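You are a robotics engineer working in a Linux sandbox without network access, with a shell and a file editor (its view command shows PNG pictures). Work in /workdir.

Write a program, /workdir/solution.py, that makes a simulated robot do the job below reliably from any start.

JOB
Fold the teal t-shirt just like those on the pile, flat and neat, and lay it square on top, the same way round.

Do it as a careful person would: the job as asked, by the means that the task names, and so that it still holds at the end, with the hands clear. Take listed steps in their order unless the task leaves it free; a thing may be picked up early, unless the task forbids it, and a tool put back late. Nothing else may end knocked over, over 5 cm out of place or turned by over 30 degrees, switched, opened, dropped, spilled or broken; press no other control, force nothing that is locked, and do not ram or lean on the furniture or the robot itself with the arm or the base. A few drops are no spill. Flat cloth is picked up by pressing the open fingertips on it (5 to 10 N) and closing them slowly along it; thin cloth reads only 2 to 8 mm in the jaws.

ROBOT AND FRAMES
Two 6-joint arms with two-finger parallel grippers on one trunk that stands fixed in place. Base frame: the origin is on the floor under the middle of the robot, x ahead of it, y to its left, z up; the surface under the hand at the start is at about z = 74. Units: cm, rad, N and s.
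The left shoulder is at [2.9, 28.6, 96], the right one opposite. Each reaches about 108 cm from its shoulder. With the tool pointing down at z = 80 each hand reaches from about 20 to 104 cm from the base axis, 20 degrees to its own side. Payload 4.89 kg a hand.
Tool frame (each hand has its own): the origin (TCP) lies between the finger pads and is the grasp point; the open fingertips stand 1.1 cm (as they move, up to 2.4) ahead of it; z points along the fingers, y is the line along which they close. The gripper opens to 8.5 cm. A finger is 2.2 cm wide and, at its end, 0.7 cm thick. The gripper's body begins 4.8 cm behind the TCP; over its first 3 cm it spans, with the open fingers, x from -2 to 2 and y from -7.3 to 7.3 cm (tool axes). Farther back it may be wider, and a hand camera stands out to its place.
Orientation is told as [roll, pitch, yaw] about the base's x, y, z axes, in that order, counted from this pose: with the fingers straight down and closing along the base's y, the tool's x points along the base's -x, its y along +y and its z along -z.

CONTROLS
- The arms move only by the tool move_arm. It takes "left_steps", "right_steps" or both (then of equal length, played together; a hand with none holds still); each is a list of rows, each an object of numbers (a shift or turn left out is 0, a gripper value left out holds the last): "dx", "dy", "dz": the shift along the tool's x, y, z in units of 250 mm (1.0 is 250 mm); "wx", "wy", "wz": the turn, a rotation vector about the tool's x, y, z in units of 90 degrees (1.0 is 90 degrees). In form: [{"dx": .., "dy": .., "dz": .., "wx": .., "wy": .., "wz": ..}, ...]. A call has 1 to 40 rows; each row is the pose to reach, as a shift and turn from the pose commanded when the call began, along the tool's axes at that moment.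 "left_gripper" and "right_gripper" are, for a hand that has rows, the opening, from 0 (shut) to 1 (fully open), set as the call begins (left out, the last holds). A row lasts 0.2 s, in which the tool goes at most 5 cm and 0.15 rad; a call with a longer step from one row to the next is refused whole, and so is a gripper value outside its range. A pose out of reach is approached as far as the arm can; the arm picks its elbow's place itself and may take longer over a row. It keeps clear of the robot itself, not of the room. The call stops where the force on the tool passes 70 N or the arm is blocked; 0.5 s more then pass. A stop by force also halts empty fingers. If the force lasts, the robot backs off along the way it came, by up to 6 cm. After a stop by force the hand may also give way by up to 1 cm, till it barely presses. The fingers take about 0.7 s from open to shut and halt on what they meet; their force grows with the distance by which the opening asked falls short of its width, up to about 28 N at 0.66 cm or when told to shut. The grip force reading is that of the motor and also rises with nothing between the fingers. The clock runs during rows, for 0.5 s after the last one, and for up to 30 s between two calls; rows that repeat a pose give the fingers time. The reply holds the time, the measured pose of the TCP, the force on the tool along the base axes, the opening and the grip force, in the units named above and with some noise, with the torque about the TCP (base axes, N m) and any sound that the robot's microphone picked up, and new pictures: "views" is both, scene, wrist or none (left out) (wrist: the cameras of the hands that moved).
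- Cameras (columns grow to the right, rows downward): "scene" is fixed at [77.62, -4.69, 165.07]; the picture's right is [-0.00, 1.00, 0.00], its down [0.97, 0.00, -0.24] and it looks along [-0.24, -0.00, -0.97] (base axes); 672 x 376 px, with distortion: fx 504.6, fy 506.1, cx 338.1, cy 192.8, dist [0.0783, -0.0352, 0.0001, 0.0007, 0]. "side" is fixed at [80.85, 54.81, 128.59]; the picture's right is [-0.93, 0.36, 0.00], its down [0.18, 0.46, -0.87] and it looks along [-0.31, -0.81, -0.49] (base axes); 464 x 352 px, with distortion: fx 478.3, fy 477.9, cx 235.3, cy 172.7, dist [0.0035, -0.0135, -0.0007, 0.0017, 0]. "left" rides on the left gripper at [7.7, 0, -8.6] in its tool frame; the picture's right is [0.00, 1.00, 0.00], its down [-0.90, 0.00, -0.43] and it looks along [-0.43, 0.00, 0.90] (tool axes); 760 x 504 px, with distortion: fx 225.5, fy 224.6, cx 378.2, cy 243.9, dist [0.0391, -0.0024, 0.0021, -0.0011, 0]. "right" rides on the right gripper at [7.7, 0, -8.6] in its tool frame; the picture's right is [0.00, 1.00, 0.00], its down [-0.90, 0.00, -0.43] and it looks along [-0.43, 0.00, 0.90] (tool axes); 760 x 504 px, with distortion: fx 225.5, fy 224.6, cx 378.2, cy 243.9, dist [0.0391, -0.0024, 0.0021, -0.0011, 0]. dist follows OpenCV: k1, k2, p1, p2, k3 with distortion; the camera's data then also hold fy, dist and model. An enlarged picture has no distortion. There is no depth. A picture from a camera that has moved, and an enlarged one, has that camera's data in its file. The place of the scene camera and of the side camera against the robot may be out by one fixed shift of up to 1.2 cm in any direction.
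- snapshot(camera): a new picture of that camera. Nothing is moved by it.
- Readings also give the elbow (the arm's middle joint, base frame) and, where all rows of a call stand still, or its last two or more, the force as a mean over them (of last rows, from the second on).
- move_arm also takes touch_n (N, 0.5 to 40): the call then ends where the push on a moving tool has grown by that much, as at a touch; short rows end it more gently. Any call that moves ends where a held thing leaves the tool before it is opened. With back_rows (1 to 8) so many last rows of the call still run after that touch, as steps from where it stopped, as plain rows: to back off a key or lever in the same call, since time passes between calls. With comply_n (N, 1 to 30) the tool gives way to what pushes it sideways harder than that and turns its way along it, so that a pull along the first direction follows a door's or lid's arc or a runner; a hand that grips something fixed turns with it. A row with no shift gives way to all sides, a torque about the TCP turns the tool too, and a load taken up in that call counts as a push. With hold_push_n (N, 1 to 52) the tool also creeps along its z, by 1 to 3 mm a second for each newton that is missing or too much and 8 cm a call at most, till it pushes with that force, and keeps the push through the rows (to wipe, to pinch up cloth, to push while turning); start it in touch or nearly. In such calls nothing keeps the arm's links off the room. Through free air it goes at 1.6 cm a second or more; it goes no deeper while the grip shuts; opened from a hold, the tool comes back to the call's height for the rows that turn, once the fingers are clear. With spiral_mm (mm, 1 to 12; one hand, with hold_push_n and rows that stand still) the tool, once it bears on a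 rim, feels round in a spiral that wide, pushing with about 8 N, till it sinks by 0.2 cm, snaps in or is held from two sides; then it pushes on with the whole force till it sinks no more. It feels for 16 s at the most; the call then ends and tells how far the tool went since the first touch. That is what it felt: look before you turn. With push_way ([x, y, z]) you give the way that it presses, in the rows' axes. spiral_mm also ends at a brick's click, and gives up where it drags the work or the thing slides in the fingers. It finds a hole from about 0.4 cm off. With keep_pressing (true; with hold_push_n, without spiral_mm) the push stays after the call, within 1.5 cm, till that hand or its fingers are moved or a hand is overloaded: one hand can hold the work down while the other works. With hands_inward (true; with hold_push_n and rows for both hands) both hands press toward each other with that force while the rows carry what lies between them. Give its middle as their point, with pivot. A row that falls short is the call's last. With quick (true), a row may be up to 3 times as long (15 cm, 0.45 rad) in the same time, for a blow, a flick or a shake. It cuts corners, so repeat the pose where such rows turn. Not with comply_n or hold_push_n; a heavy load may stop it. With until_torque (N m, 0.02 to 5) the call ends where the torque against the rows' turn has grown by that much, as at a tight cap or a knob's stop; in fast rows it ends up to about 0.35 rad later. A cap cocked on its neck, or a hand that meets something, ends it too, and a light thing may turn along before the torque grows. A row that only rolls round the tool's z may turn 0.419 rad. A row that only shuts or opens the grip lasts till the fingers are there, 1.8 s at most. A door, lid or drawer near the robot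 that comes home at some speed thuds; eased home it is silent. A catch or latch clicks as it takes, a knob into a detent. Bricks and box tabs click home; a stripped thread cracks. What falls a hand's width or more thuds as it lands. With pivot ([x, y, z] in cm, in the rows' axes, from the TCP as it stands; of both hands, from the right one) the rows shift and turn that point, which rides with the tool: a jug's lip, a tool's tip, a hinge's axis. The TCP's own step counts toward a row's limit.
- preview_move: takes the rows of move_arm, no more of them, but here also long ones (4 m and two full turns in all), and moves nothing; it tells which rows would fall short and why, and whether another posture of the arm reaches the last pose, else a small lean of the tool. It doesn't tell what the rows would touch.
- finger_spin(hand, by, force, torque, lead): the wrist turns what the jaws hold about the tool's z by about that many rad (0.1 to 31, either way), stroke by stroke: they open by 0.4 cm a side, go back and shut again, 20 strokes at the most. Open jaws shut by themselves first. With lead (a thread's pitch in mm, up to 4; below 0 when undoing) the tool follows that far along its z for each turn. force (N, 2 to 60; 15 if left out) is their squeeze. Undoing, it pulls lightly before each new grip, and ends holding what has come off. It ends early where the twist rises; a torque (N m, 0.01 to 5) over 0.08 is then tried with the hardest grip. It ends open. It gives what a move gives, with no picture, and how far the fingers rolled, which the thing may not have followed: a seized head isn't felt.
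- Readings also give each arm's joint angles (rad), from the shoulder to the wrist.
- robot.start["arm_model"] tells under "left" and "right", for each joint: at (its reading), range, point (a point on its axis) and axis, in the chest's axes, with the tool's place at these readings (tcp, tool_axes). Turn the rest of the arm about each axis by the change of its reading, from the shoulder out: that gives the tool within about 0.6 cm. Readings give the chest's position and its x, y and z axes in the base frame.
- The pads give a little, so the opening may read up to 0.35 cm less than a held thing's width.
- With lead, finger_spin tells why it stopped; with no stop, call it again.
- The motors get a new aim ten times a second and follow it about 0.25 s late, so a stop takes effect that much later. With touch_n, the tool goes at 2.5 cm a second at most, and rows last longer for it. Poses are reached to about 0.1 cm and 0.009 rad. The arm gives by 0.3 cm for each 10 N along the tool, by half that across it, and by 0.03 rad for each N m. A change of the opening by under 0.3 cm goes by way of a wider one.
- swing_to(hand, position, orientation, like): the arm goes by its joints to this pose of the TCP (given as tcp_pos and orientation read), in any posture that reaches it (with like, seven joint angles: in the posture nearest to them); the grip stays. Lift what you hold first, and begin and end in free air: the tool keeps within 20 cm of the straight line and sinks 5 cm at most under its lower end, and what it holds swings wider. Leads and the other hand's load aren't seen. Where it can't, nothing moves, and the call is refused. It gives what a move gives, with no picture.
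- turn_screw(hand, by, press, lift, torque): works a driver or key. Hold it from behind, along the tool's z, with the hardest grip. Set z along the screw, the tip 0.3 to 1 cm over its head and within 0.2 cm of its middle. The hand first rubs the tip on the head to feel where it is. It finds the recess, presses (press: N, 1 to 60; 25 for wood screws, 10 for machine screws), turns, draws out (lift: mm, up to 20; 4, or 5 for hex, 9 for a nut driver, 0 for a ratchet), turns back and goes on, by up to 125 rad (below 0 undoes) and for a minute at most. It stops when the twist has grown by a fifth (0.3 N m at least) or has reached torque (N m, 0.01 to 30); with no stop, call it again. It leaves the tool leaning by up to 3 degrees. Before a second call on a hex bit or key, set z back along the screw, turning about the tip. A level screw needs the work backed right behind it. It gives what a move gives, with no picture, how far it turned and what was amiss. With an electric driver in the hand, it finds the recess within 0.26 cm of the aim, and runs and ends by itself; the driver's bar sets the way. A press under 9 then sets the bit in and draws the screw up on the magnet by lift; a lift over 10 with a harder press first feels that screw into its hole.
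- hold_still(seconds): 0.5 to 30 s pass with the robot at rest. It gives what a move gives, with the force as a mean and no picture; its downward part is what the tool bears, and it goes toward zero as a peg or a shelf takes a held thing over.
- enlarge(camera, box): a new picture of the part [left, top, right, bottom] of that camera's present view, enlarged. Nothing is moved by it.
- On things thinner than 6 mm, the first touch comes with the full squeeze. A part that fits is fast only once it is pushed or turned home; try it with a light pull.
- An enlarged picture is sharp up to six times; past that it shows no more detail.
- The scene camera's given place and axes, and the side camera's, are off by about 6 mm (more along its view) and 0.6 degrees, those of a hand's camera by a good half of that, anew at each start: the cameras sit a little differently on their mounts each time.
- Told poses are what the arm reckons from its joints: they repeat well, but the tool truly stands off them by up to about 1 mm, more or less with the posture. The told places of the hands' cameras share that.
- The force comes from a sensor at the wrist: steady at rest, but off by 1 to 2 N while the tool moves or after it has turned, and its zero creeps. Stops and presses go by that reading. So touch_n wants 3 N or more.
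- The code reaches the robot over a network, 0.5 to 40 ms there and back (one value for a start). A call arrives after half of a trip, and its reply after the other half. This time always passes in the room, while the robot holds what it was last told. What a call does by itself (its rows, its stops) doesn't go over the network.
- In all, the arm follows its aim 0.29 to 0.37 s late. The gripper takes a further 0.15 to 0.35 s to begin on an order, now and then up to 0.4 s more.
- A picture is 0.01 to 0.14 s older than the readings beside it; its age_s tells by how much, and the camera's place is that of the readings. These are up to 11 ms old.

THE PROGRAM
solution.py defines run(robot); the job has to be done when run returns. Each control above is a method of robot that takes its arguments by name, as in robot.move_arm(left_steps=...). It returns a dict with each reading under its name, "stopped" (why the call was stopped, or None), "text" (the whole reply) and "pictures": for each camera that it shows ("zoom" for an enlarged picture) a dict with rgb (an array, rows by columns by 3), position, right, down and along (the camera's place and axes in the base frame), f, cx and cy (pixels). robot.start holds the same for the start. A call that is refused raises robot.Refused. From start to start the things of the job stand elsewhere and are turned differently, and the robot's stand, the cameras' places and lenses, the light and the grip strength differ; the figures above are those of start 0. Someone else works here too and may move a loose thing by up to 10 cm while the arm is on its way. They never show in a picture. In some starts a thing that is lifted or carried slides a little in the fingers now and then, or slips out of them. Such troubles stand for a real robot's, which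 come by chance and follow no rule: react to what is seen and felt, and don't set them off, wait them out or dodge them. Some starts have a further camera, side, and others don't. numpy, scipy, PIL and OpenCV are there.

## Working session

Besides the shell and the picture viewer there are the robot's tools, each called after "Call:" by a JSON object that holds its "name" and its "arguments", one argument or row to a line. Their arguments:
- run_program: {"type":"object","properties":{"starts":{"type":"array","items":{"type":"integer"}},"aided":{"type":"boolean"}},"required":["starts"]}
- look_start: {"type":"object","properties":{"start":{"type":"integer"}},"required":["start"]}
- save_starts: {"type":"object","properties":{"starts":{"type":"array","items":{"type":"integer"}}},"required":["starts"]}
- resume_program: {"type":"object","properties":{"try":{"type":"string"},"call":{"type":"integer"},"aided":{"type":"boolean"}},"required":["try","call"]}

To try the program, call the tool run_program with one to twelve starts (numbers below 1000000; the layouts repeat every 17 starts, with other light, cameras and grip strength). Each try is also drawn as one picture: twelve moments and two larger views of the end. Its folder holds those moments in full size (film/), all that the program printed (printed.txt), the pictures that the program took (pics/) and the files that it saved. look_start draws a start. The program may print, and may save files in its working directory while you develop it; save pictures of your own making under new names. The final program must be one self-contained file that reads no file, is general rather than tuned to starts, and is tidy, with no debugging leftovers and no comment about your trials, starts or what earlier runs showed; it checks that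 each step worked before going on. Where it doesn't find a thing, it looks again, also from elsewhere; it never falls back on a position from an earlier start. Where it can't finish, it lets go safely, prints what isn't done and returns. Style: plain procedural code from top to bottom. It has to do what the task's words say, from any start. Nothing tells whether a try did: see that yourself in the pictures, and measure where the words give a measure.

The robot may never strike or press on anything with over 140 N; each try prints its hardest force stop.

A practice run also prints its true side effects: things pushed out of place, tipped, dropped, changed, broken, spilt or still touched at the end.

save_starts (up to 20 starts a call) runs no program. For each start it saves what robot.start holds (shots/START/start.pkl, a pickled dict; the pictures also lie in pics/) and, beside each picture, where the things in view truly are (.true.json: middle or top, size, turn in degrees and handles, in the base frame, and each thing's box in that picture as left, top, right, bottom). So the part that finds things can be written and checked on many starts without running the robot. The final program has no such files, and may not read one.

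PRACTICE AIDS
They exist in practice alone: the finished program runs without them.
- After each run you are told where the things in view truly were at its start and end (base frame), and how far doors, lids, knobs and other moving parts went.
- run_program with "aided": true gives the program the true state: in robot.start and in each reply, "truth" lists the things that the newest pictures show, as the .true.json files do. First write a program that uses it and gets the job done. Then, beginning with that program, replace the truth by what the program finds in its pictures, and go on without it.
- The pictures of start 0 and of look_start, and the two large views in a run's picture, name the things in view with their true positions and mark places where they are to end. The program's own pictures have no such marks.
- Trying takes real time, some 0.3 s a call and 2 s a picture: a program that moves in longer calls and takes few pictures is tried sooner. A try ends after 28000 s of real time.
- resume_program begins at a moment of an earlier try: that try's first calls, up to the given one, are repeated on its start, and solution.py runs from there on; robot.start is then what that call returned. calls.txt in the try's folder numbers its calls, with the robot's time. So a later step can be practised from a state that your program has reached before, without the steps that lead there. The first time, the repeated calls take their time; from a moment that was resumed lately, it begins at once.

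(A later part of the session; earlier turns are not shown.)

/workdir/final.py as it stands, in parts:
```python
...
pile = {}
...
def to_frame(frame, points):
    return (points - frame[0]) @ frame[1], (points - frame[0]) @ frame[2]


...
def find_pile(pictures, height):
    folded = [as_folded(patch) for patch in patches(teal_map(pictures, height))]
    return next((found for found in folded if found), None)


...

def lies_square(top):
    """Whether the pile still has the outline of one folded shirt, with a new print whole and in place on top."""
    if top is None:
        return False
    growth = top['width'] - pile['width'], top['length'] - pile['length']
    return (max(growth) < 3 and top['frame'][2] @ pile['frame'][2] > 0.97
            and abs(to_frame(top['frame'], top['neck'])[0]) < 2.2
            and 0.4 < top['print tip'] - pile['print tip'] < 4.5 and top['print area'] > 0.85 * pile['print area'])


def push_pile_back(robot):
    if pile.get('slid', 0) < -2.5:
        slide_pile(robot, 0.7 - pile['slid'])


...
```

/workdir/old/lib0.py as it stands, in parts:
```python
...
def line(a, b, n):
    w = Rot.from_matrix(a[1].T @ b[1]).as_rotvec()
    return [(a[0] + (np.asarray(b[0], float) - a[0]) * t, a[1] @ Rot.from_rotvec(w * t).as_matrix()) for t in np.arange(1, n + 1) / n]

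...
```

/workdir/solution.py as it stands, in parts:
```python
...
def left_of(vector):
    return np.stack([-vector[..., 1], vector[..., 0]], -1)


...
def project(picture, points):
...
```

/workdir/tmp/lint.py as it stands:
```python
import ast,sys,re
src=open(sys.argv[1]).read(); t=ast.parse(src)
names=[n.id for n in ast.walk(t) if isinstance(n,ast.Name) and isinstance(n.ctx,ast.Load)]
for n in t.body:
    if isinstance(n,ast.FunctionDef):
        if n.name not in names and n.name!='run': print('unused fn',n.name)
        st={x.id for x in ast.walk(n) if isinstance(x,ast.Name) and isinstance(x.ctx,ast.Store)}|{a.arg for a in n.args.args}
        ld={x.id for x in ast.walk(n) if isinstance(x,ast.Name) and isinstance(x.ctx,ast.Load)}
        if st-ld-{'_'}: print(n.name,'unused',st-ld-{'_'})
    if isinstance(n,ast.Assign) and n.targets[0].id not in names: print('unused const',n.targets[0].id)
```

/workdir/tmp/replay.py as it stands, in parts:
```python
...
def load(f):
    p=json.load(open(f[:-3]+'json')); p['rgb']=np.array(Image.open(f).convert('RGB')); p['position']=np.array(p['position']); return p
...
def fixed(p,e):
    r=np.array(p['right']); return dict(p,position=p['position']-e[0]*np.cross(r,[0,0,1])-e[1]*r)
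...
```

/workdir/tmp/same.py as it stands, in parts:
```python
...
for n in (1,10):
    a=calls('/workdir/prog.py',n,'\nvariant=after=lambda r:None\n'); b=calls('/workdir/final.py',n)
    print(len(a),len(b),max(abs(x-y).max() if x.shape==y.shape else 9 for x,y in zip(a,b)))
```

View /workdir/tmp/a.png

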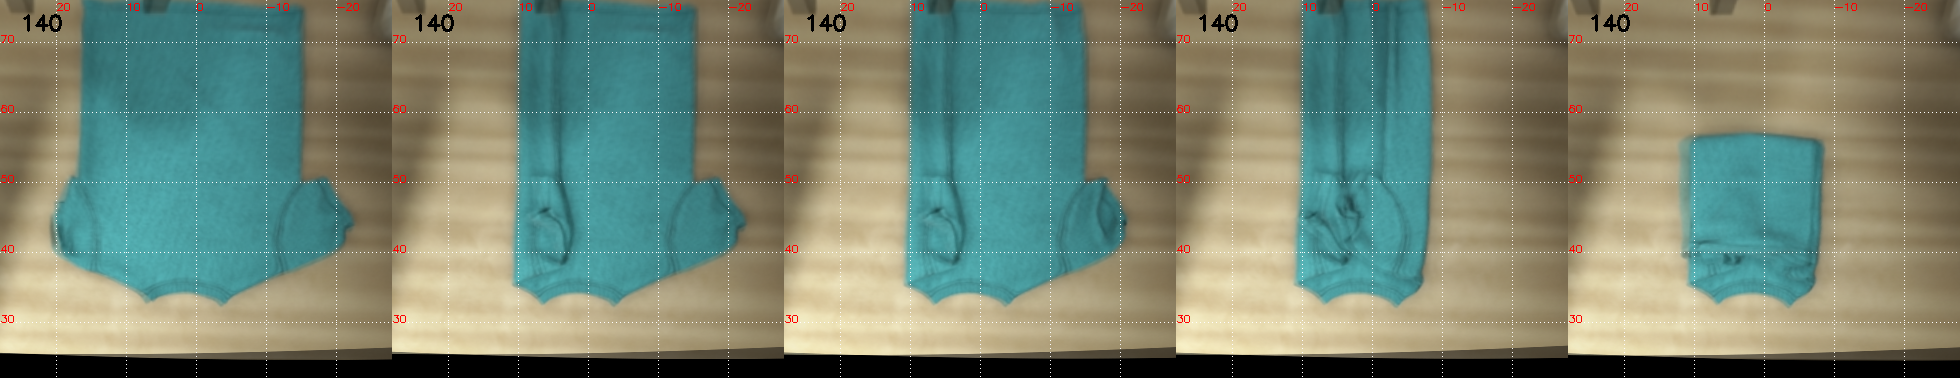

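```bash
cd /workdir && for d in 023_start46 027_start94 028_start104 028_start114; do echo == $d; grep -B3 -A2 "passed its limit" runs/$d/log.txt | cut -c1-260 | head -24; done
```

```text
== 023_start46
side [7.91, 8.13, 8.17, 8.35, 8.33, 8.44, 8.54, 8.53, 8.51, 8.49, 8.47, 8.45, 8.23, 8.17, 8.15, 8.13, 8.11, 7.9]
PINCH ('right', [43.5, -27.0], -0.01) ('left', [72.2, -20.5], -0.01)
t=120.7  ('r', [43.46, -26.93, 76.53], [-1.9, 1.4, 12.3], 3.04, 1.9) ('l', [71.86, -20.44, 76.72], [-1.6, -0.4, 7.5], 3.0, 0.8)
t=123.3 stopped in row 2 (right hand): the force on the tool passed its limit  ('r', [43.64, -25.47, 76.66], [-0.3, -0.4, 2.8], 0.23, 42.7) ('l', [71.88, -18.93, 76.81], [-0.6, -0.1, 4.0], 0.3, 11.7)
t=128.0  ('r', [43.64, -1.38, 77.87], [1.2, 0.9, 1.5], 0.23, 42.0) ('l', [72.42, -7.44, 77.07], [0.1, -0.6, 0.1], 0.3, 11.8)
t=129.5  ('r', [43.75, -1.4, 77.87], [1.0, 1.0, 1.5], 3.04, 0.1) ('l', [72.43, -7.41, 77.16], [1.0, -0.3, 2.2], 3.04, 0.0)
== 027_start94
PINCH ('left', [38.8, 19.5], 0.02) ('right', [37.8, -19.8], 0.02)
t=77.4  ('l', [38.92, 19.37, 76.5], [1.3, 5.3, 10.4], 3.54, 1.9) ('r', [37.78, -19.79, 76.5], [-0.4, -0.3, 2.6], 3.57, 0.8)
t=78.3  ('r', [37.78, -19.71, 76.44], [-1.2, 0.9, 8.3], 3.64, 2.3)
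t=80.2 stopped in row 1 (right hand): the force on the tool passed its limit  ('l', [38.97, 19.44, 76.7], [3.1, 5.7, 0.1], 0.31, 43.8) ('r', [37.88, -19.73, 76.67], [1.3, -0.6, -3.9], 0.24, 44.2)
t=81.1  ('l', [38.74, 19.46, 77.51], [3.2, 5.8, -2.0], 0.31, 43.8) ('r', [37.72, -19.79, 77.51], [2.0, -1.3, -6.2], 0.24, 44.4)
t=83.3 stopped in row 2 (left hand): the force on the tool changed by as much ('l', [38.67, 22.09, 77.57], [0.3, -1.9, 0.3], 0.27, 43.8) ('r', [37.88, -22.77, 77.56], [-0.3, 2.7, -0.2], 0.24, 43.5)
== 028_start104
t=117.2  ('l', [35.74, 22.79, 76.7], [-2.9, 0.4, 1.2], 0.36, 3.9)
t=118.7  ('r', [35.05, -24.26, 78.37], [-0.5, -0.3, -0.1], 3.56, 0.1)
PINCH ('right', [56.8, -8.0], 1.1)
t=121.9 stopped in row 10 (left hand): the force on the tool passed its limit  ('r', [56.89, -7.93, 90.28], [1.4, -0.3, 0.4], 3.56, 0.1)
t=124.0  ('r', [56.92, -7.96, 76.43], [1.5, -1.4, 8.2], 4.08, 0.7)
t=129.6  ('r', [56.92, -7.9, 76.61], [0.8, 0.0, 11.8], 0.4, 12.6)
== 028_start114
flat 38.67 0.02 0.02 [15.78, 15.83, 15.95, 16.02, 16.14] [16.04, 16.06, 15.85, 15.75, 15.65] [18.45, 18.25] 1272.28 0.0
PINCH ('left', [35.8, 18.8], -0.06) ('right', [34.5, -28.5], -0.06)
t=355.3  ('l', [35.66, 18.75, 76.47], [-3.5, -3.9, 4.6], 3.6, 1.5) ('r', [34.44, -28.42, 76.49], [-1.8, 0.3, 11.6], 3.56, 1.0)
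t=358.3 stopped in row 1 (left hand): the force on the tool passed its limit a ('l', [35.74, 18.72, 76.61], [-4.0, -4.6, 5.1], 0.28, 27.5) ('r', [34.4, -28.41, 76.71], [-0.1, -0.4, 1.2], 0.2, 41.5)
t=359.2  ('l', [35.75, 18.7, 77.51], [-2.8, -4.1, -5.0], 0.28, 27.1) ('r', [34.49, -28.54, 77.6], [-0.3, 0.3, 0.2], 0.2, 40.7)
t=360.8 stopped in row 1 (left hand): the force on the tool changed by as much ('l', [35.85, 19.96, 77.57], [0.8, -3.6, -0.6], 0.28, 27.3) ('r', [34.5, -29.59, 77.63], [0.6, 2.5, 0.0], 0.2, 40.5)
```

```bash
cd /workdir && python3 - <<'E'
s=open('final.py').read()
a=s.index("def lies_square"); b=s.index("def push_pile_back")
s=s[:a]+'''def lies_square(top):
    """Whether a shirt of the pile's size lies on it, collar in the middle and print whole.

    Measured at the new shirt's height, the bare pile would seem too small.
    """
    if top is None:
        return False
    growth = top['width'] - pile['width'], top['length'] - pile['length']
    return (-1 < min(growth) and max(growth) < 3 and top['frame'][2] @ pile['frame'][2] > 0.97
            and abs(to_frame(top['frame'], top['neck'])[0]) < 2.2
            and -0.5 < top['print tip'] - pile['print tip'] < 4.5 and top['print area'] > 0.85 * pile['print area'])


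'''+s[b:]
open('final.py','w').write(s)
E
diff old/final_034.py final.py; python3 tmp/lint.py final.py; cp final.py solution.py
cat > tmp/sq.py <<'E'
import sys,glob,numpy as np
sys.path.insert(0,'/workdir'); sys.path.insert(0,'/workdir/tmp'); import final as F, replay as R
bare=[];new=[]
for run in ('031','033','034'):
  for d in sorted(glob.glob(f'/workdir/runs/{run}_start*')):
    c=R.cal(d); fl=[f for f in sorted(glob.glob(d+'/pics/*_left.png')) if not glob.glob(f.replace('left','right'))]
    first,last=(R.fixed(R.load(f),c['left'][0]) for f in (fl[0],fl[-1]))
    p,t=F.find_pile([first],2.05),F.find_pile([first],4.1); F.pile.clear(); F.pile.update(t,frame=p['frame'],width=p['width'],length=p['length'])
    bare.append(bool(F.lies_square(F.find_pile([first],5.1)))); new.append(bool(F.lies_square(F.find_pile([last],5.1))))
    if d.endswith('169'): print('169 first laying',F.lies_square(F.find_pile([R.fixed(R.load(d+'/pics/100_left.png'),c['left'][0])],5.1)))
print('bare accepted',sum(bare),'new accepted',sum(new),'of',len(new))
E
python3 tmp/sq.py; timeout 400 python3 fake2.py 1 2>&1 | tail -2
```

```text
949c949,952
<     """Whether the pile still has the outline of one folded shirt, with a new print whole and in place on top."""
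---
>     """Whether a shirt of the pile's size lies on it, collar in the middle and print whole.
> 
>     Measured at the new shirt's height, the bare pile would seem too small.
>     """
953c956
<     return (max(growth) < 3 and top['frame'][2] @ pile['frame'][2] > 0.97
---
>     return (-1 < min(growth) and max(growth) < 3 and top['frame'][2] @ pile['frame'][2] > 0.97
955c958
<             and 0.4 < top['print tip'] - pile['print tip'] < 4.5 and top['print area'] > 0.85 * pile['print area'])
---
>             and -0.5 < top['print tip'] - pile['print tip'] < 4.5 and top['print area'] > 0.85 * pile['print area'])
169 first laying True
bare accepted 0 new accepted 36 of 36
Not done: the shirt could not be spread flat, so it is neither folded nor stacked.
1 208 calls
```

Call:
{"name": "run_program", "arguments": {
  "starts": [172,173,174,175,176,177,178,179,180,181,182,183]
}}

```text
start 172: the program ran to its end; ended at 237 s after 86 calls; force stops 0; side effects: none; picture: runs/037_start172/film.png
truly, at the start (base frame, cm): teal t-shirt middle [69.3, 0.8, 76.2], its own corners (two of the hem, then the upper outer ends) [[74.4, 1.5, 74.5], [72.6, 0.6, 74.2], [65.5, 6.5, 74.1], [77.7, -7.0, 74.1]], the middle of its top edge [64.5, -3.6, 74.2], 23% lying open; folded teal t-shirt middle [61.9, 40.0, 77.1], turned -78.0 degrees; folded teal t-shirt middle [63.0, 41.2, 75.0], turned -81.0 degrees; shirt basket middle [74.1, -41.8, 77.0], turned -86.0 degrees
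truly, at the end (base frame, cm): teal t-shirt middle [60.0, 40.3, 79.2], its own corners (two of the hem, then the upper outer ends) [[67.0, 46.5, 78.8], [68.2, 37.9, 79.0], [62.6, 44.5, 79.1], [66.0, 37.1, 79.7]], the middle of its top edge [71.6, 42.7, 78.3], 30% lying open; folded teal t-shirt middle [61.9, 40.0, 77.1], turned -78.0 degrees; folded teal t-shirt middle [63.0, 41.2, 75.0], turned -81.0 degrees; shirt basket middle [74.1, -41.8, 77.0], turned -86.0 degrees
Done: the shirt lies folded on the pile.

start 173: the program ran to its end; ended at 224 s after 75 calls; force stops 0; side effects: none; picture: runs/037_start173/film.png
truly, at the start (base frame, cm): teal t-shirt middle [69.3, -4.2, 76.2], its own corners (two of the hem, then the upper outer ends) [[74.4, -3.5, 74.5], [72.6, -4.4, 74.2], [65.5, 1.5, 74.1], [77.7, -12.0, 74.1]], the middle of its top edge [64.5, -8.6, 74.2], 23% lying open; folded teal t-shirt middle [72.1, 29.9, 77.1], turned -121.0 degrees; folded teal t-shirt middle [73.0, 30.1, 75.0], turned -124.0 degrees; shirt basket middle [77.4, -48.1, 77.0], turned -110.0 degrees
truly, at the end (base frame, cm): teal t-shirt middle [70.8, 30.9, 79.4], its own corners (two of the hem, then the upper outer ends) [[79.9, 31.4, 78.6], [74.5, 24.8, 79.2], [76.5, 33.4, 79.2], [72.5, 24.1, 80.2]], the middle of its top edge [82.0, 24.5, 78.3], 30% lying open; folded teal t-shirt middle [72.1, 29.9, 77.1], turned -121.0 degrees; folded teal t-shirt middle [73.0, 30.1, 75.0], turned -124.0 degrees
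Done: the shirt lies folded on the pile.

start 174: the program ran to its end; ended at 280 s after 101 calls; force stops 0; side effects: none; picture: runs/037_start174/film.png
truly, at the start (base frame, cm): teal t-shirt middle [74.3, 5.8, 76.2], its own corners (two of the hem, then the upper outer ends) [[79.4, 6.5, 74.5], [77.6, 5.6, 74.2], [70.5, 11.5, 74.1], [82.7, -2.0, 74.1]], the middle of its top edge [69.5, 1.4, 74.2], 23% lying open; folded teal t-shirt middle [76.2, 45.7, 77.1], turned -98.0 degrees; folded teal t-shirt middle [77.2, 45.3, 75.0], turned -100.0 degrees
truly, at the end (base frame, cm): teal t-shirt middle [74.1, 46.9, 79.4], its own corners (two of the hem, then the upper outer ends) [[83.0, 50.9, 79.0], [81.4, 43.6, 78.6], [77.0, 51.2, 79.1], [78.0, 41.9, 80.2]], the middle of its top edge [86.2, 46.3, 78.3], 28% lying open; folded teal t-shirt middle [75.4, 45.7, 77.1], turned -93.0 degrees; folded teal t-shirt middle [76.3, 45.8, 75.0], turned -95.0 degrees
Done: the shirt lies folded on the pile.

start 175: the program ran to its end; ended at 220 s after 76 calls; force stops 0; side effects: none; picture: runs/037_start175/film.png
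truly, at the start (base frame, cm): teal t-shirt middle [69.3, 5.8, 76.2], its own corners (two of the hem, then the upper outer ends) [[74.4, 6.5, 74.5], [72.6, 5.6, 74.2], [65.5, 11.5, 74.1], [77.7, -2.0, 74.1]], the middle of its top edge [64.5, 1.4, 74.2], 23% lying open; folded teal t-shirt middle [68.2, 44.6, 77.1], turned -87.0 degrees; folded teal t-shirt middle [69.3, 45.2, 75.0], turned -89.0 degrees; shirt basket middle [69.6, -44.5, 77.0], turned -92.0 degrees
truly, at the end (base frame, cm): teal t-shirt middle [66.4, 45.0, 79.3], its own corners (two of the hem, then the upper outer ends) [[72.4, 51.4, 78.9], [73.9, 42.2, 79.5], [69.5, 48.1, 78.7], [72.1, 41.6, 79.8]], the middle of its top edge [78.3, 46.2, 78.3], 30% lying open; folded teal t-shirt middle [68.2, 44.6, 77.1], turned -87.0 degrees; folded teal t-shirt middle [69.3, 45.2, 75.0], turned -89.0 degrees; shirt basket middle [69.6, -44.5, 77.0], turned -92.0 degrees
Done: the shirt lies folded on the pile.

start 176: the program ran to its end; ended at 225 s after 75 calls; force stops 0; side effects: none; picture: runs/037_start176/film.png
truly, at the start (base frame, cm): teal t-shirt middle [69.3, 5.8, 76.2], its own corners (two of the hem, then the upper outer ends) [[74.4, 6.5, 74.5], [72.6, 5.6, 74.2], [65.5, 11.5, 74.1], [77.7, -2.0, 74.1]], the middle of its top edge [64.5, 1.4, 74.2], 23% lying open; folded teal t-shirt middle [63.2, 35.1, 77.1], turned -81.0 degrees; folded teal t-shirt middle [64.3, 36.3, 75.0], turned -83.0 degrees; shirt basket middle [74.6, -36.7, 77.0], turned -66.0 degrees
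truly, at the end (base frame, cm): teal t-shirt middle [61.8, 34.8, 79.4], its own corners (two of the hem, then the upper outer ends) [[70.3, 40.2, 79.3], [70.0, 31.2, 79.3], [62.4, 34.9, 78.8], [63.5, 38.8, 78.7]], the middle of its top edge [73.3, 37.2, 78.3], 29% lying open; folded teal t-shirt middle [63.1, 35.1, 77.1], turned -81.0 degrees; folded teal t-shirt middle [64.2, 36.2, 75.0], turned -84.0 degrees; shirt basket middle [74.6, -36.7, 77.0], turned -66.0 degrees
Done: the shirt lies folded on the pile.

start 177: the program ran to its end; ended at 226 s after 75 calls; force stops 0; side effects: none; picture: runs/037_start177/film.png
truly, at the start (base frame, cm): teal t-shirt middle [74.3, 5.8, 76.2], its own corners (two of the hem, then the upper outer ends) [[79.4, 6.5, 74.5], [77.6, 5.6, 74.2], [70.5, 11.5, 74.1], [82.7, -2.0, 74.1]], the middle of its top edge [69.5, 1.4, 74.2], 23% lying open; folded teal t-shirt middle [66.6, 40.9, 77.1], turned -114.0 degrees; folded teal t-shirt middle [67.5, 41.3, 75.0], turned -117.0 degrees; shirt basket middle [74.9, -41.3, 77.0], turned -82.0 degrees
truly, at the end (base frame, cm): teal t-shirt middle [65.3, 41.8, 79.3], its own corners (two of the hem, then the upper outer ends) [[76.9, 43.0, 78.9], [71.6, 34.4, 78.8], [68.6, 36.0, 79.4], [66.8, 37.3, 80.1]], the middle of its top edge [76.0, 38.1, 78.3], 28% lying open; folded teal t-shirt middle [66.6, 40.9, 77.1], turned -114.0 degrees; folded teal t-shirt middle [67.5, 41.3, 75.0], turned -117.0 degrees; shirt basket middle [74.9, -41.3, 77.0], turned -82.0 degrees
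Done: the shirt lies folded on the pile.

start 178: the program ran to its end; ended at 329 s after 124 calls; force stops 0; side effects: none; picture: runs/037_start178/film.png
truly, at the start (base frame, cm): teal t-shirt middle [69.3, 5.8, 76.2], its own corners (two of the hem, then the upper outer ends) [[74.4, 6.5, 74.5], [72.6, 5.6, 74.2], [65.5, 11.5, 74.1], [77.7, -2.0, 74.1]], the middle of its top edge [64.5, 1.4, 74.2], 23% lying open; shirt basket middle [72.5, -43.5, 77.0], turned -90.0 degrees; folded teal t-shirt middle [71.3, 43.9, 77.1], turned -70.0 degrees; folded teal t-shirt middle [72.1, 44.8, 75.0], turned -72.0 degrees
truly, at the end (base frame, cm): teal t-shirt middle [69.8, 42.7, 79.3], its own corners (two of the hem, then the upper outer ends) [[73.6, 51.5, 78.8], [78.0, 40.0, 79.7], [71.4, 42.8, 78.6], [75.1, 42.7, 79.6]], the middle of its top edge [81.0, 48.1, 78.2], 32% lying open; folded teal t-shirt middle [70.5, 43.5, 77.1], turned -67.0 degrees; folded teal t-shirt middle [71.2, 44.2, 75.0], turned -70.0 degrees; shirt basket middle [72.5, -43.5, 77.0], turned -90.0 degrees
Done: the shirt lies folded on the pile.

start 179: the program ran to its end; ended at 241 s after 81 calls; force stops 0; side effects: none; picture: runs/037_start179/film.png
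truly, at the start (base frame, cm): teal t-shirt middle [69.3, 5.8, 76.2], its own corners (two of the hem, then the upper outer ends) [[74.4, 6.5, 74.5], [72.6, 5.6, 74.2], [65.5, 11.5, 74.1], [77.7, -2.0, 74.1]], the middle of its top edge [64.5, 1.4, 74.2], 23% lying open; folded teal t-shirt middle [77.8, 37.1, 77.1], turned -110.0 degrees; folded teal t-shirt middle [78.7, 37.4, 75.0], turned -113.0 degrees; shirt basket middle [72.6, -37.9, 77.0], turned -70.0 degrees
truly, at the end (base frame, cm): teal t-shirt middle [76.8, 37.6, 79.3], its own corners (two of the hem, then the upper outer ends) [[86.1, 40.6, 78.6], [80.8, 31.0, 78.7], [77.1, 36.8, 78.7], [79.0, 33.4, 80.0]], the middle of its top edge [89.5, 33.6, 77.7], 32% lying open; shirt basket middle [72.6, -37.9, 77.0], turned -70.0 degrees; folded teal t-shirt middle [77.8, 37.1, 77.1], turned -110.0 degrees; folded teal t-shirt middle [78.7, 37.4, 75.0], turned -113.0 degrees
Done: the shirt lies folded on the pile.

start 180: the program ran to its end; ended at 487 s after 171 calls; force stops 1, the hardest at 70 N; side effects: none; picture: runs/037_start180/film.png
truly, at the start (base frame, cm): teal t-shirt middle [69.3, 5.8, 76.2], its own corners (two of the hem, then the upper outer ends) [[74.4, 6.5, 74.5], [72.6, 5.6, 74.2], [65.5, 11.5, 74.1], [77.7, -2.0, 74.1]], the middle of its top edge [64.5, 1.4, 74.2], 23% lying open; folded teal t-shirt middle [62.8, 37.4, 77.1], turned -61.0 degrees; folded teal t-shirt middle [63.4, 37.8, 75.0], turned -64.0 degrees; shirt basket middle [71.9, -41.5, 77.0], turned -106.0 degrees
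truly, at the end (base frame, cm): teal t-shirt middle [60.9, 36.6, 79.3], its own corners (two of the hem, then the upper outer ends) [[65.0, 45.2, 78.8], [68.9, 36.1, 79.2], [62.0, 40.7, 79.4], [62.2, 36.4, 79.0]], the middle of its top edge [71.8, 41.5, 78.3], 31% lying open; folded teal t-shirt middle [62.8, 37.4, 77.1], turned -61.0 degrees; folded teal t-shirt middle [63.4, 37.8, 75.0], turned -64.0 degrees; shirt basket middle [71.9, -41.5, 77.0], turned -106.0 degrees
Done: the shirt lies folded on the pile.

start 181: the program ran to its end; ended at 222 s after 77 calls; force stops 0; side effects: none; picture: runs/037_start181/film.png
truly, at the start (base frame, cm): teal t-shirt middle [69.3, 5.8, 76.2], its own corners (two of the hem, then the upper outer ends) [[74.4, 6.5, 74.5], [72.6, 5.6, 74.2], [65.5, 11.5, 74.1], [77.7, -2.0, 74.1]], the middle of its top edge [64.5, 1.4, 74.2], 23% lying open; folded teal t-shirt middle [63.7, 39.5, 77.1], turned -67.0 degrees; folded teal t-shirt middle [64.5, 40.2, 75.0], turned -69.0 degrees; shirt basket middle [76.3, -37.9, 77.0], turned -100.0 degrees
truly, at the end (base frame, cm): teal t-shirt middle [62.1, 39.3, 79.3], its own corners (two of the hem, then the upper outer ends) [[67.5, 46.9, 78.6], [70.1, 39.4, 78.8], [64.0, 41.6, 79.0], [68.5, 36.8, 79.6]], the middle of its top edge [73.5, 44.4, 78.3], 30% lying open; folded teal t-shirt middle [63.7, 39.5, 77.1], turned -67.0 degrees; folded teal t-shirt middle [64.5, 40.2, 75.0], turned -69.0 degrees; shirt basket middle [76.3, -37.9, 77.0], turned -100.0 degrees
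Done: the shirt lies folded on the pile.

start 182: the program ran to its end; ended at 228 s after 75 calls; force stops 0; side effects: none; picture: runs/037_start182/film.png
truly, at the start (base frame, cm): teal t-shirt middle [69.3, 0.8, 76.2], its own corners (two of the hem, then the upper outer ends) [[74.4, 1.5, 74.5], [72.6, 0.6, 74.2], [65.5, 6.5, 74.1], [77.7, -7.0, 74.1]], the middle of its top edge [64.5, -3.6, 74.2], 23% lying open; folded teal t-shirt middle [70.5, 28.4, 77.1], turned -73.0 degrees; folded teal t-shirt middle [71.5, 29.5, 75.0], turned -75.0 degrees; shirt basket middle [78.5, -49.2, 77.0], turned -86.0 degrees
truly, at the end (base frame, cm): teal t-shirt middle [69.2, 28.3, 79.4], its own corners (two of the hem, then the upper outer ends) [[76.7, 35.0, 79.6], [79.5, 26.3, 78.8], [72.2, 31.1, 78.6], [71.6, 27.3, 79.2]], the middle of its top edge [80.1, 31.4, 78.3], 28% lying open; folded teal t-shirt middle [70.5, 28.4, 77.1], turned -73.0 degrees; folded teal t-shirt middle [71.5, 29.5, 75.0], turned -75.0 degrees
Done: the shirt lies folded on the pile.

start 183: the program ran to its end; ended at 224 s after 76 calls; force stops 0; side effects: none; picture: runs/037_start183/film.png
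truly, at the start (base frame, cm): teal t-shirt middle [69.3, 5.8, 76.2], its own corners (two of the hem, then the upper outer ends) [[74.4, 6.5, 74.5], [72.6, 5.6, 74.2], [65.5, 11.5, 74.1], [77.7, -2.0, 74.1]], the middle of its top edge [64.5, 1.4, 74.2], 23% lying open; folded teal t-shirt middle [60.9, 33.8, 77.1], turned -105.0 degrees; folded teal t-shirt middle [61.8, 33.8, 75.0], turned -107.0 degrees
truly, at the end (base frame, cm): teal t-shirt middle [59.4, 34.7, 79.5], its own corners (two of the hem, then the upper outer ends) [[68.2, 35.6, 78.9], [66.0, 29.4, 78.7], [62.8, 36.9, 79.0], [59.5, 33.8, 79.0]], the middle of its top edge [70.5, 31.8, 78.3], 27% lying open; folded teal t-shirt middle [60.9, 33.8, 77.1], turned -105.0 degrees; folded teal t-shirt middle [61.8, 33.8, 75.0], turned -107.0 degrees; shirt basket middle [78.9, -39.3, 77.0], turned -81.0 degrees
Done: the shirt lies folded on the pile.
```

```bash
cd /workdir; cmp final.py solution.py && cmp solution.py runs/037_start183/solution.py && echo same; cp final.py old/final_037.py; cat > tmp/end_037.json <<'E'
{"172":[[61.9,40.0,-78],[71.6,42.7,78.3]],
"173":[[72.1,29.9,-121],[82.0,24.5,78.3]],
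"174":[[75.4,45.7,-93],[86.2,46.3,78.3]],
"175":[[68.2,44.6,-87],[78.3,46.2,78.3]],
"176":[[63.1,35.1,-81],[73.3,37.2,78.3]],
"177":[[66.6,40.9,-114],[76.0,38.1,78.3]],
"178":[[70.5,43.5,-67],[81.0,48.1,78.2]],
"179":[[77.8,37.1,-110],[89.5,33.6,77.7]],
"180":[[62.8,37.4,-61],[71.8,41.5,78.3]],
"181":[[63.7,39.5,-67],[73.5,44.4,78.3]],
"182":[[70.5,28.4,-73],[80.1,31.4,78.3]],
"183":[[60.9,33.8,-105],[70.5,31.8,78.3]]}
E
python3 tmp/judge.py 037; python3 tmp/edges.py 037
```

```text
same
172 neck along 10.0 across 0.6 z 78.3 | outline near -12.7 far 10.7 left 10.5 right -8.9
173 neck along 11.3 across 0.5 z 78.3 | outline near -12.6 far 11.4 left 9.6 right -9.2
174 neck along 10.8 across 1.2 z 78.3 | outline near -11.9 far 11.6 left 11.1 right -8.1
175 neck along 10.2 across 1.1 z 78.3 | outline near -12.7 far 11.2 left 10.4 right -9.8
176 neck along 10.4 across 0.5 z 78.3 | outline near -12.1 far 11.5 left 10.0 right -10.8
177 neck along 9.7 across 1.3 z 78.3 | outline near -12.1 far 11.0 left 10.5 right -9.3
178 neck along 11.5 across 0.1 z 78.2 | outline near -12.7 far 11.2 left 10.3 right -10.8
179 neck along 12.2 across 0.7 z 77.7 | outline near -12.1 far 12.9 left 9.5 right -9.9
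180 neck along 9.9 across -0.8 z 78.3 | outline near -13.2 far 11.2 left 10.6 right -10.2
181 neck along 10.9 across 0.7 z 78.3 | outline near -12.2 far 11.9 left 10.2 right -9.3
182 neck along 10.1 across 0.1 z 78.3 | outline near -11.8 far 11.0 left 9.2 right -10.2
183 neck along 9.8 across 0.6 z 78.3 | outline near -11.8 far 11.2 left 9.7 right -8.7
037 172 pile [-10.9, 10.5, 9.0, -8.8, 10.4, 0.2] top [-12.3, 10.6, 10.4, -8.8, 10.6, 0.7] past [1.3, 0.1, 1.4, 0.0]
037 173 pile [-10.7, 10.7, 9.0, -8.7, 10.5, 0.1] top [-12.0, 11.7, 9.7, -8.8, 11.5, 0.6] past [1.3, 1.0, 0.7, 0.0]
037 174 pile [-10.7, 10.7, 9.3, -8.5, 10.4, 0.6] top [-11.5, 11.5, 10.9, -8.1, 11.2, 1.4] past [0.8, 0.8, 1.6, -0.4]
037 175 pile [-11.2, 10.5, 9.1, -9.0, 10.3, 0.5] top [-12.5, 11.0, 10.7, -9.3, 10.7, 0.9] past [1.3, 0.5, 1.6, 0.3]
037 176 pile [-11.3, 10.4, 9.2, -8.8, 10.3, 0.3] top [-12.2, 10.9, 9.7, -10.7, 10.7, 0.4] past [0.9, 0.5, 0.5, 1.9]
037 177 pile [-11.3, 10.4, 9.1, -8.9, 10.1, 0.2] top [-12.0, 10.6, 10.5, -8.9, 10.3, 1.3] past [0.8, 0.2, 1.5, 0.1]
037 178 pile [-11.2, 10.8, 9.0, -9.3, 10.7, 0.2] top [-11.8, 11.7, 10.0, -10.9, 11.5, -0.3] past [0.5, 0.9, 1.0, 1.5]
037 179 pile [-10.9, 10.7, 9.0, -9.0, 10.5, 0.1] top [-11.7, 12.8, 9.8, -9.4, 12.2, 0.5] past [0.8, 2.1, 0.9, 0.4]
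037 180 pile [-11.1, 10.7, 9.2, -8.9, 10.5, 0.2] top [-12.6, 11.2, 10.5, -10.1, 10.6, -0.9] past [1.6, 0.5, 1.3, 1.2]
037 181 pile [-11.0, 10.5, 9.2, -8.8, 10.5, 0.5] top [-12.0, 11.7, 10.3, -8.9, 11.4, 0.9] past [1.0, 1.2, 1.1, 0.1]
037 182 pile [-10.7, 10.6, 8.8, -8.9, 10.5, 0.3] top [-11.6, 10.7, 9.4, -9.6, 10.7, 0.1] past [0.9, 0.1, 0.6, 0.7]
037 183 pile [-11.2, 10.3, 9.1, -8.8, 10.1, 0.3] top [-12.2, 10.3, 9.4, -8.7, 10.1, 0.4] past [1.0, 0.0, 0.3, -0.1]
mean [-11.01, 10.57, 9.06, -8.86, 10.4, 0.28, -12.03, 11.24, 10.11, -9.34, 10.96, 0.51]
sd   [0.21, 0.15, 0.13, 0.2, 0.16, 0.16, 0.33, 0.66, 0.47, 0.8, 0.59, 0.62]
```

View /workdir/tmp/a.png

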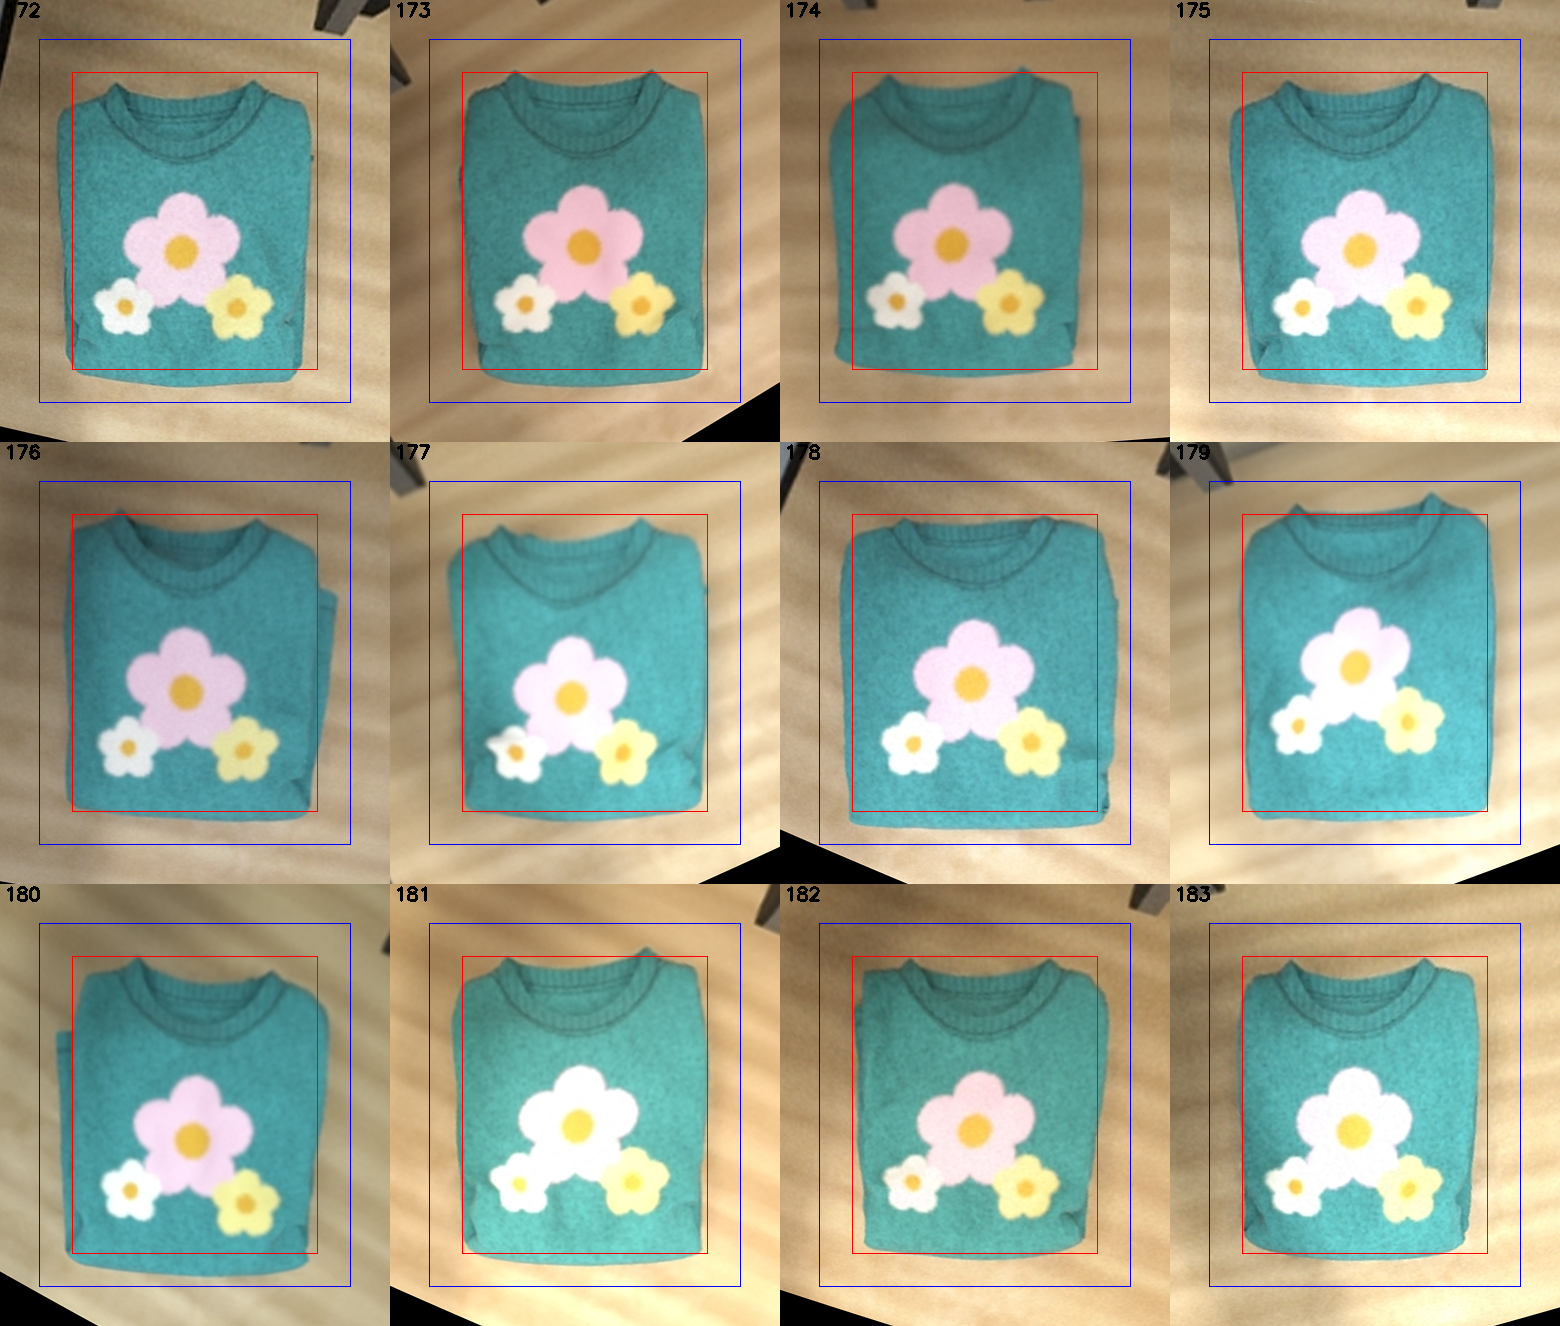

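View /workdir/runs/037_start180/film.png

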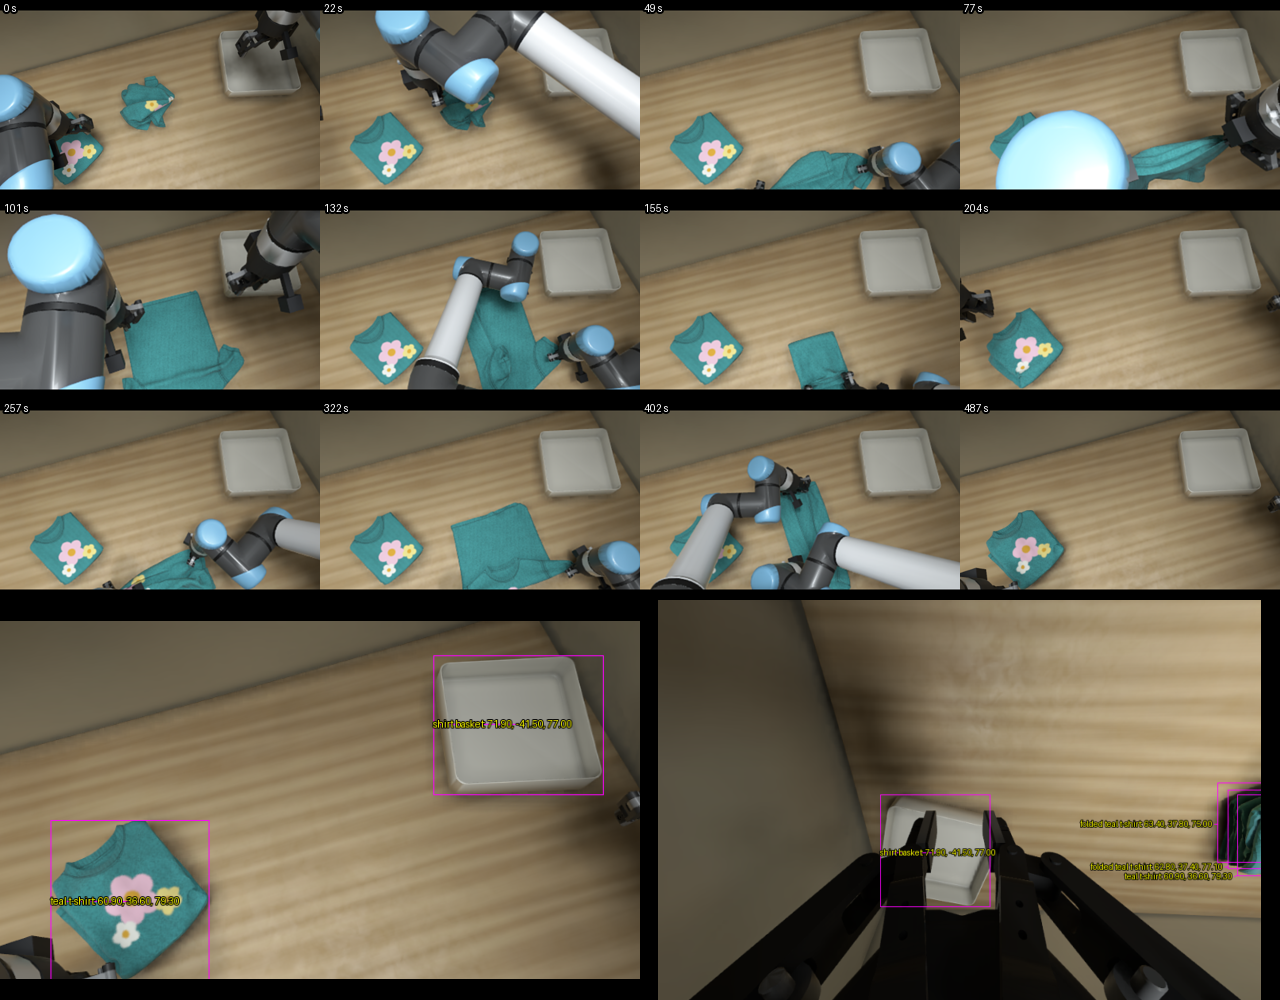

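View /workdir/runs/037_start178/film.png

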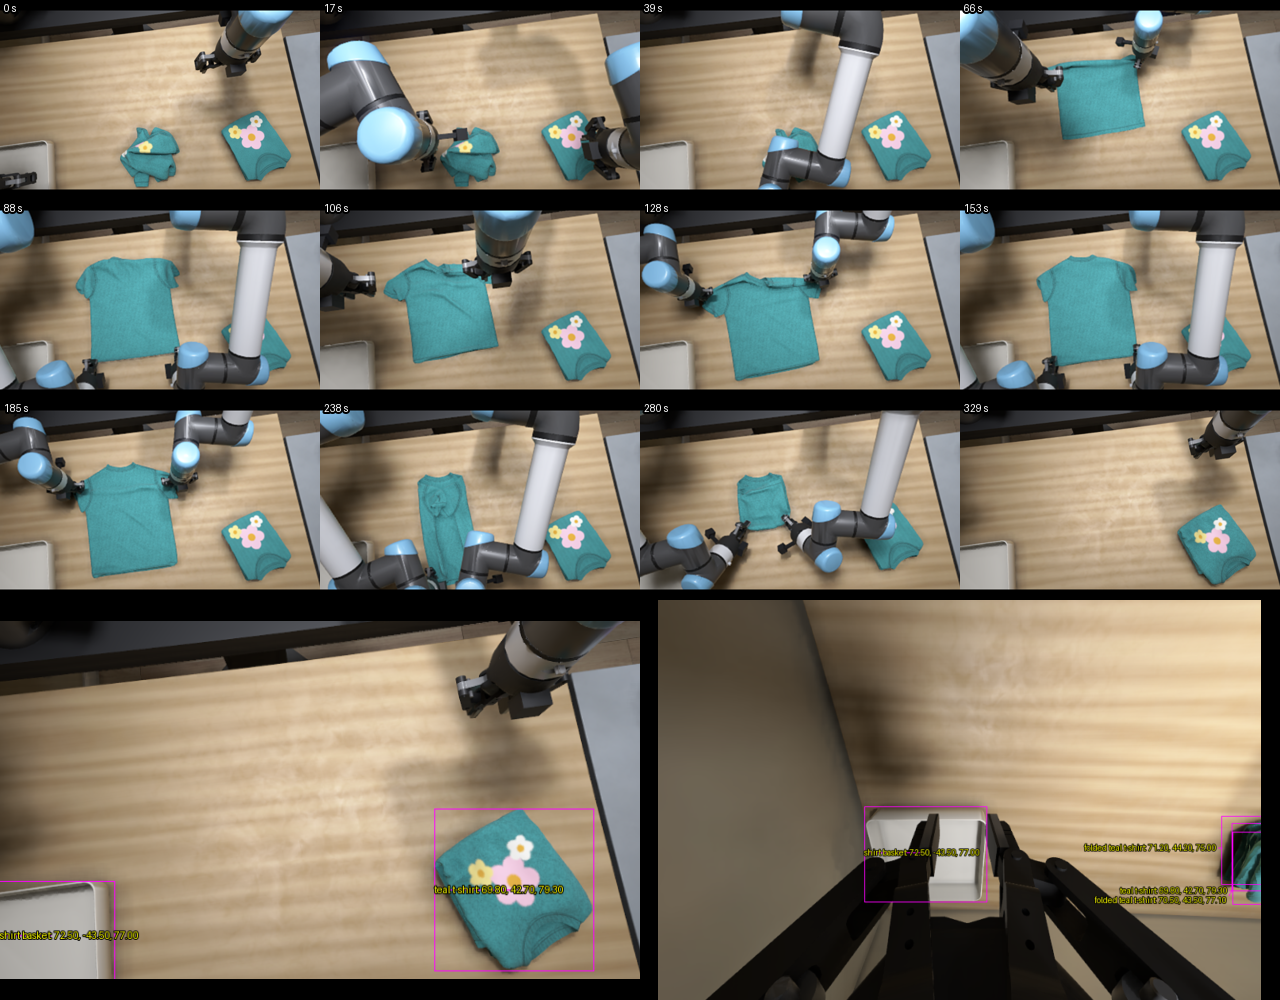

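```bash
cd /workdir && cat > tmp/peek.py <<'E'
import sys,glob,json,numpy as np,cv2
sys.path.insert(0,'/workdir'); sys.path.insert(0,'/workdir/tmp'); import final as F, replay as R
from PIL import Image
T=json.load(open('/workdir/tmp/end_037.json')); tiles=[]
for s in ('176','180','179'):
    (px,py,yaw),neck=T[s]; d=f'/workdir/runs/037_start{s}'; c=R.cal(d)
    p=R.fixed(R.load(sorted(glob.glob(d+'/pics/*_left.png'))[-1]),c['left'][0])
    a=np.radians(yaw+90); up=np.array([np.cos(a),np.sin(a)]); ac=F.left_of(up)
    K=22; v,u=np.mgrid[0:30*K,0:26*K]; A=-(u/K-13); U=-(v/K-15); P=np.array([px,py])+A[...,None]*ac+U[...,None]*up
    col,row=F.project(p,np.dstack([P,np.full(A.shape,79.0)])); r=cv2.remap(p['rgb'],col,row,cv2.INTER_CUBIC)
    rf=r.astype(float); teal=cv2.morphologyEx(((rf[...,1]-rf[...,0])/(rf[...,1]+rf[...,0]+12)>0.13).astype(np.uint8),cv2.MORPH_OPEN,np.ones((5,5)))>0
    print(s,[(lv,round(float(A[teal&(abs(U-lv)<.1)].max()),1),round(float(A[teal&(abs(U-lv)<.1)].min()),1)) for lv in (-9,-5,0,3,4.5,6.5,8)])
    for k in range(26): cv2.line(r,(k*K,0),(k*K,8),(0,0,0),1); cv2.line(r,(k*K,9*K+K//2),(k*K,9*K+K//2+6),(255,0,0),1)
    cv2.putText(r,s,(4,30),0,0.7,(0,0,0),2); tiles.append(r)
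Image.fromarray(np.hstack(tiles)).save('/workdir/tmp/b.png')
E
python3 tmp/peek.py; python3 tmp/rej.py runs/037_start180; python3 tmp/lint.py solution.py; grep -n -i "start [0-9]\|trial\|debug\|open(\|pickle\|truth" solution.py; wc -l solution.py
```

```text
176 [(-9, 9.7, -9.1), (-5, 9.5, -9.9), (0, 9.7, -10.5), (3, 9.8, -10.7), (4.5, 9.7, -11.0), (6.5, 9.5, -9.5), (8, 9.5, -9.4)]
180 [(-9, 10.0, -8.6), (-5, 10.1, -9.0), (0, 10.3, -9.9), (3, 10.5, -10.1), (4.5, 10.5, -10.2), (6.5, 9.3, -10.2), (8, 9.0, -9.7)]
179 [(-9, 9.4, -9.1), (-5, 9.5, -9.4), (0, 9.8, -9.5), (3, 9.9, -9.5), (4.5, 10.0, -9.5), (6.5, 9.8, -9.3), (8, 9.7, -9.2)]
006_left.png [62.46, 37.38, 17.57, 21.24, 1.4, 82.81, 0.2, 10.45, 1.0]
081_left.png [62.29, 37.47, 17.18, 20.56, 1.42, 78.0, -0.02, 10.19, 1.0]
099_left.png [62.03, 37.69, 21.52, 22.8, 2.73, 92.25, -0.94, 11.28, 1.0]
105_left.png [61.97, 37.54, 21.63, 22.83, 2.97, 89.56, -0.96, 11.39, 1.0]
127_left.png None
190_left.png [62.28, 37.49, 17.2, 20.56, 1.42, 78.06, -0.04, 10.19, 1.0]
207_left.png [61.77, 37.56, 20.62, 23.39, 3.56, 92.38, -0.34, 11.56, 1.0]
212_left.png [61.72, 37.52, 20.64, 23.38, 3.52, 91.12, -0.16, 11.69, 1.0]
18.576196395085056 22.302359850181777
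1025 solution.py
```

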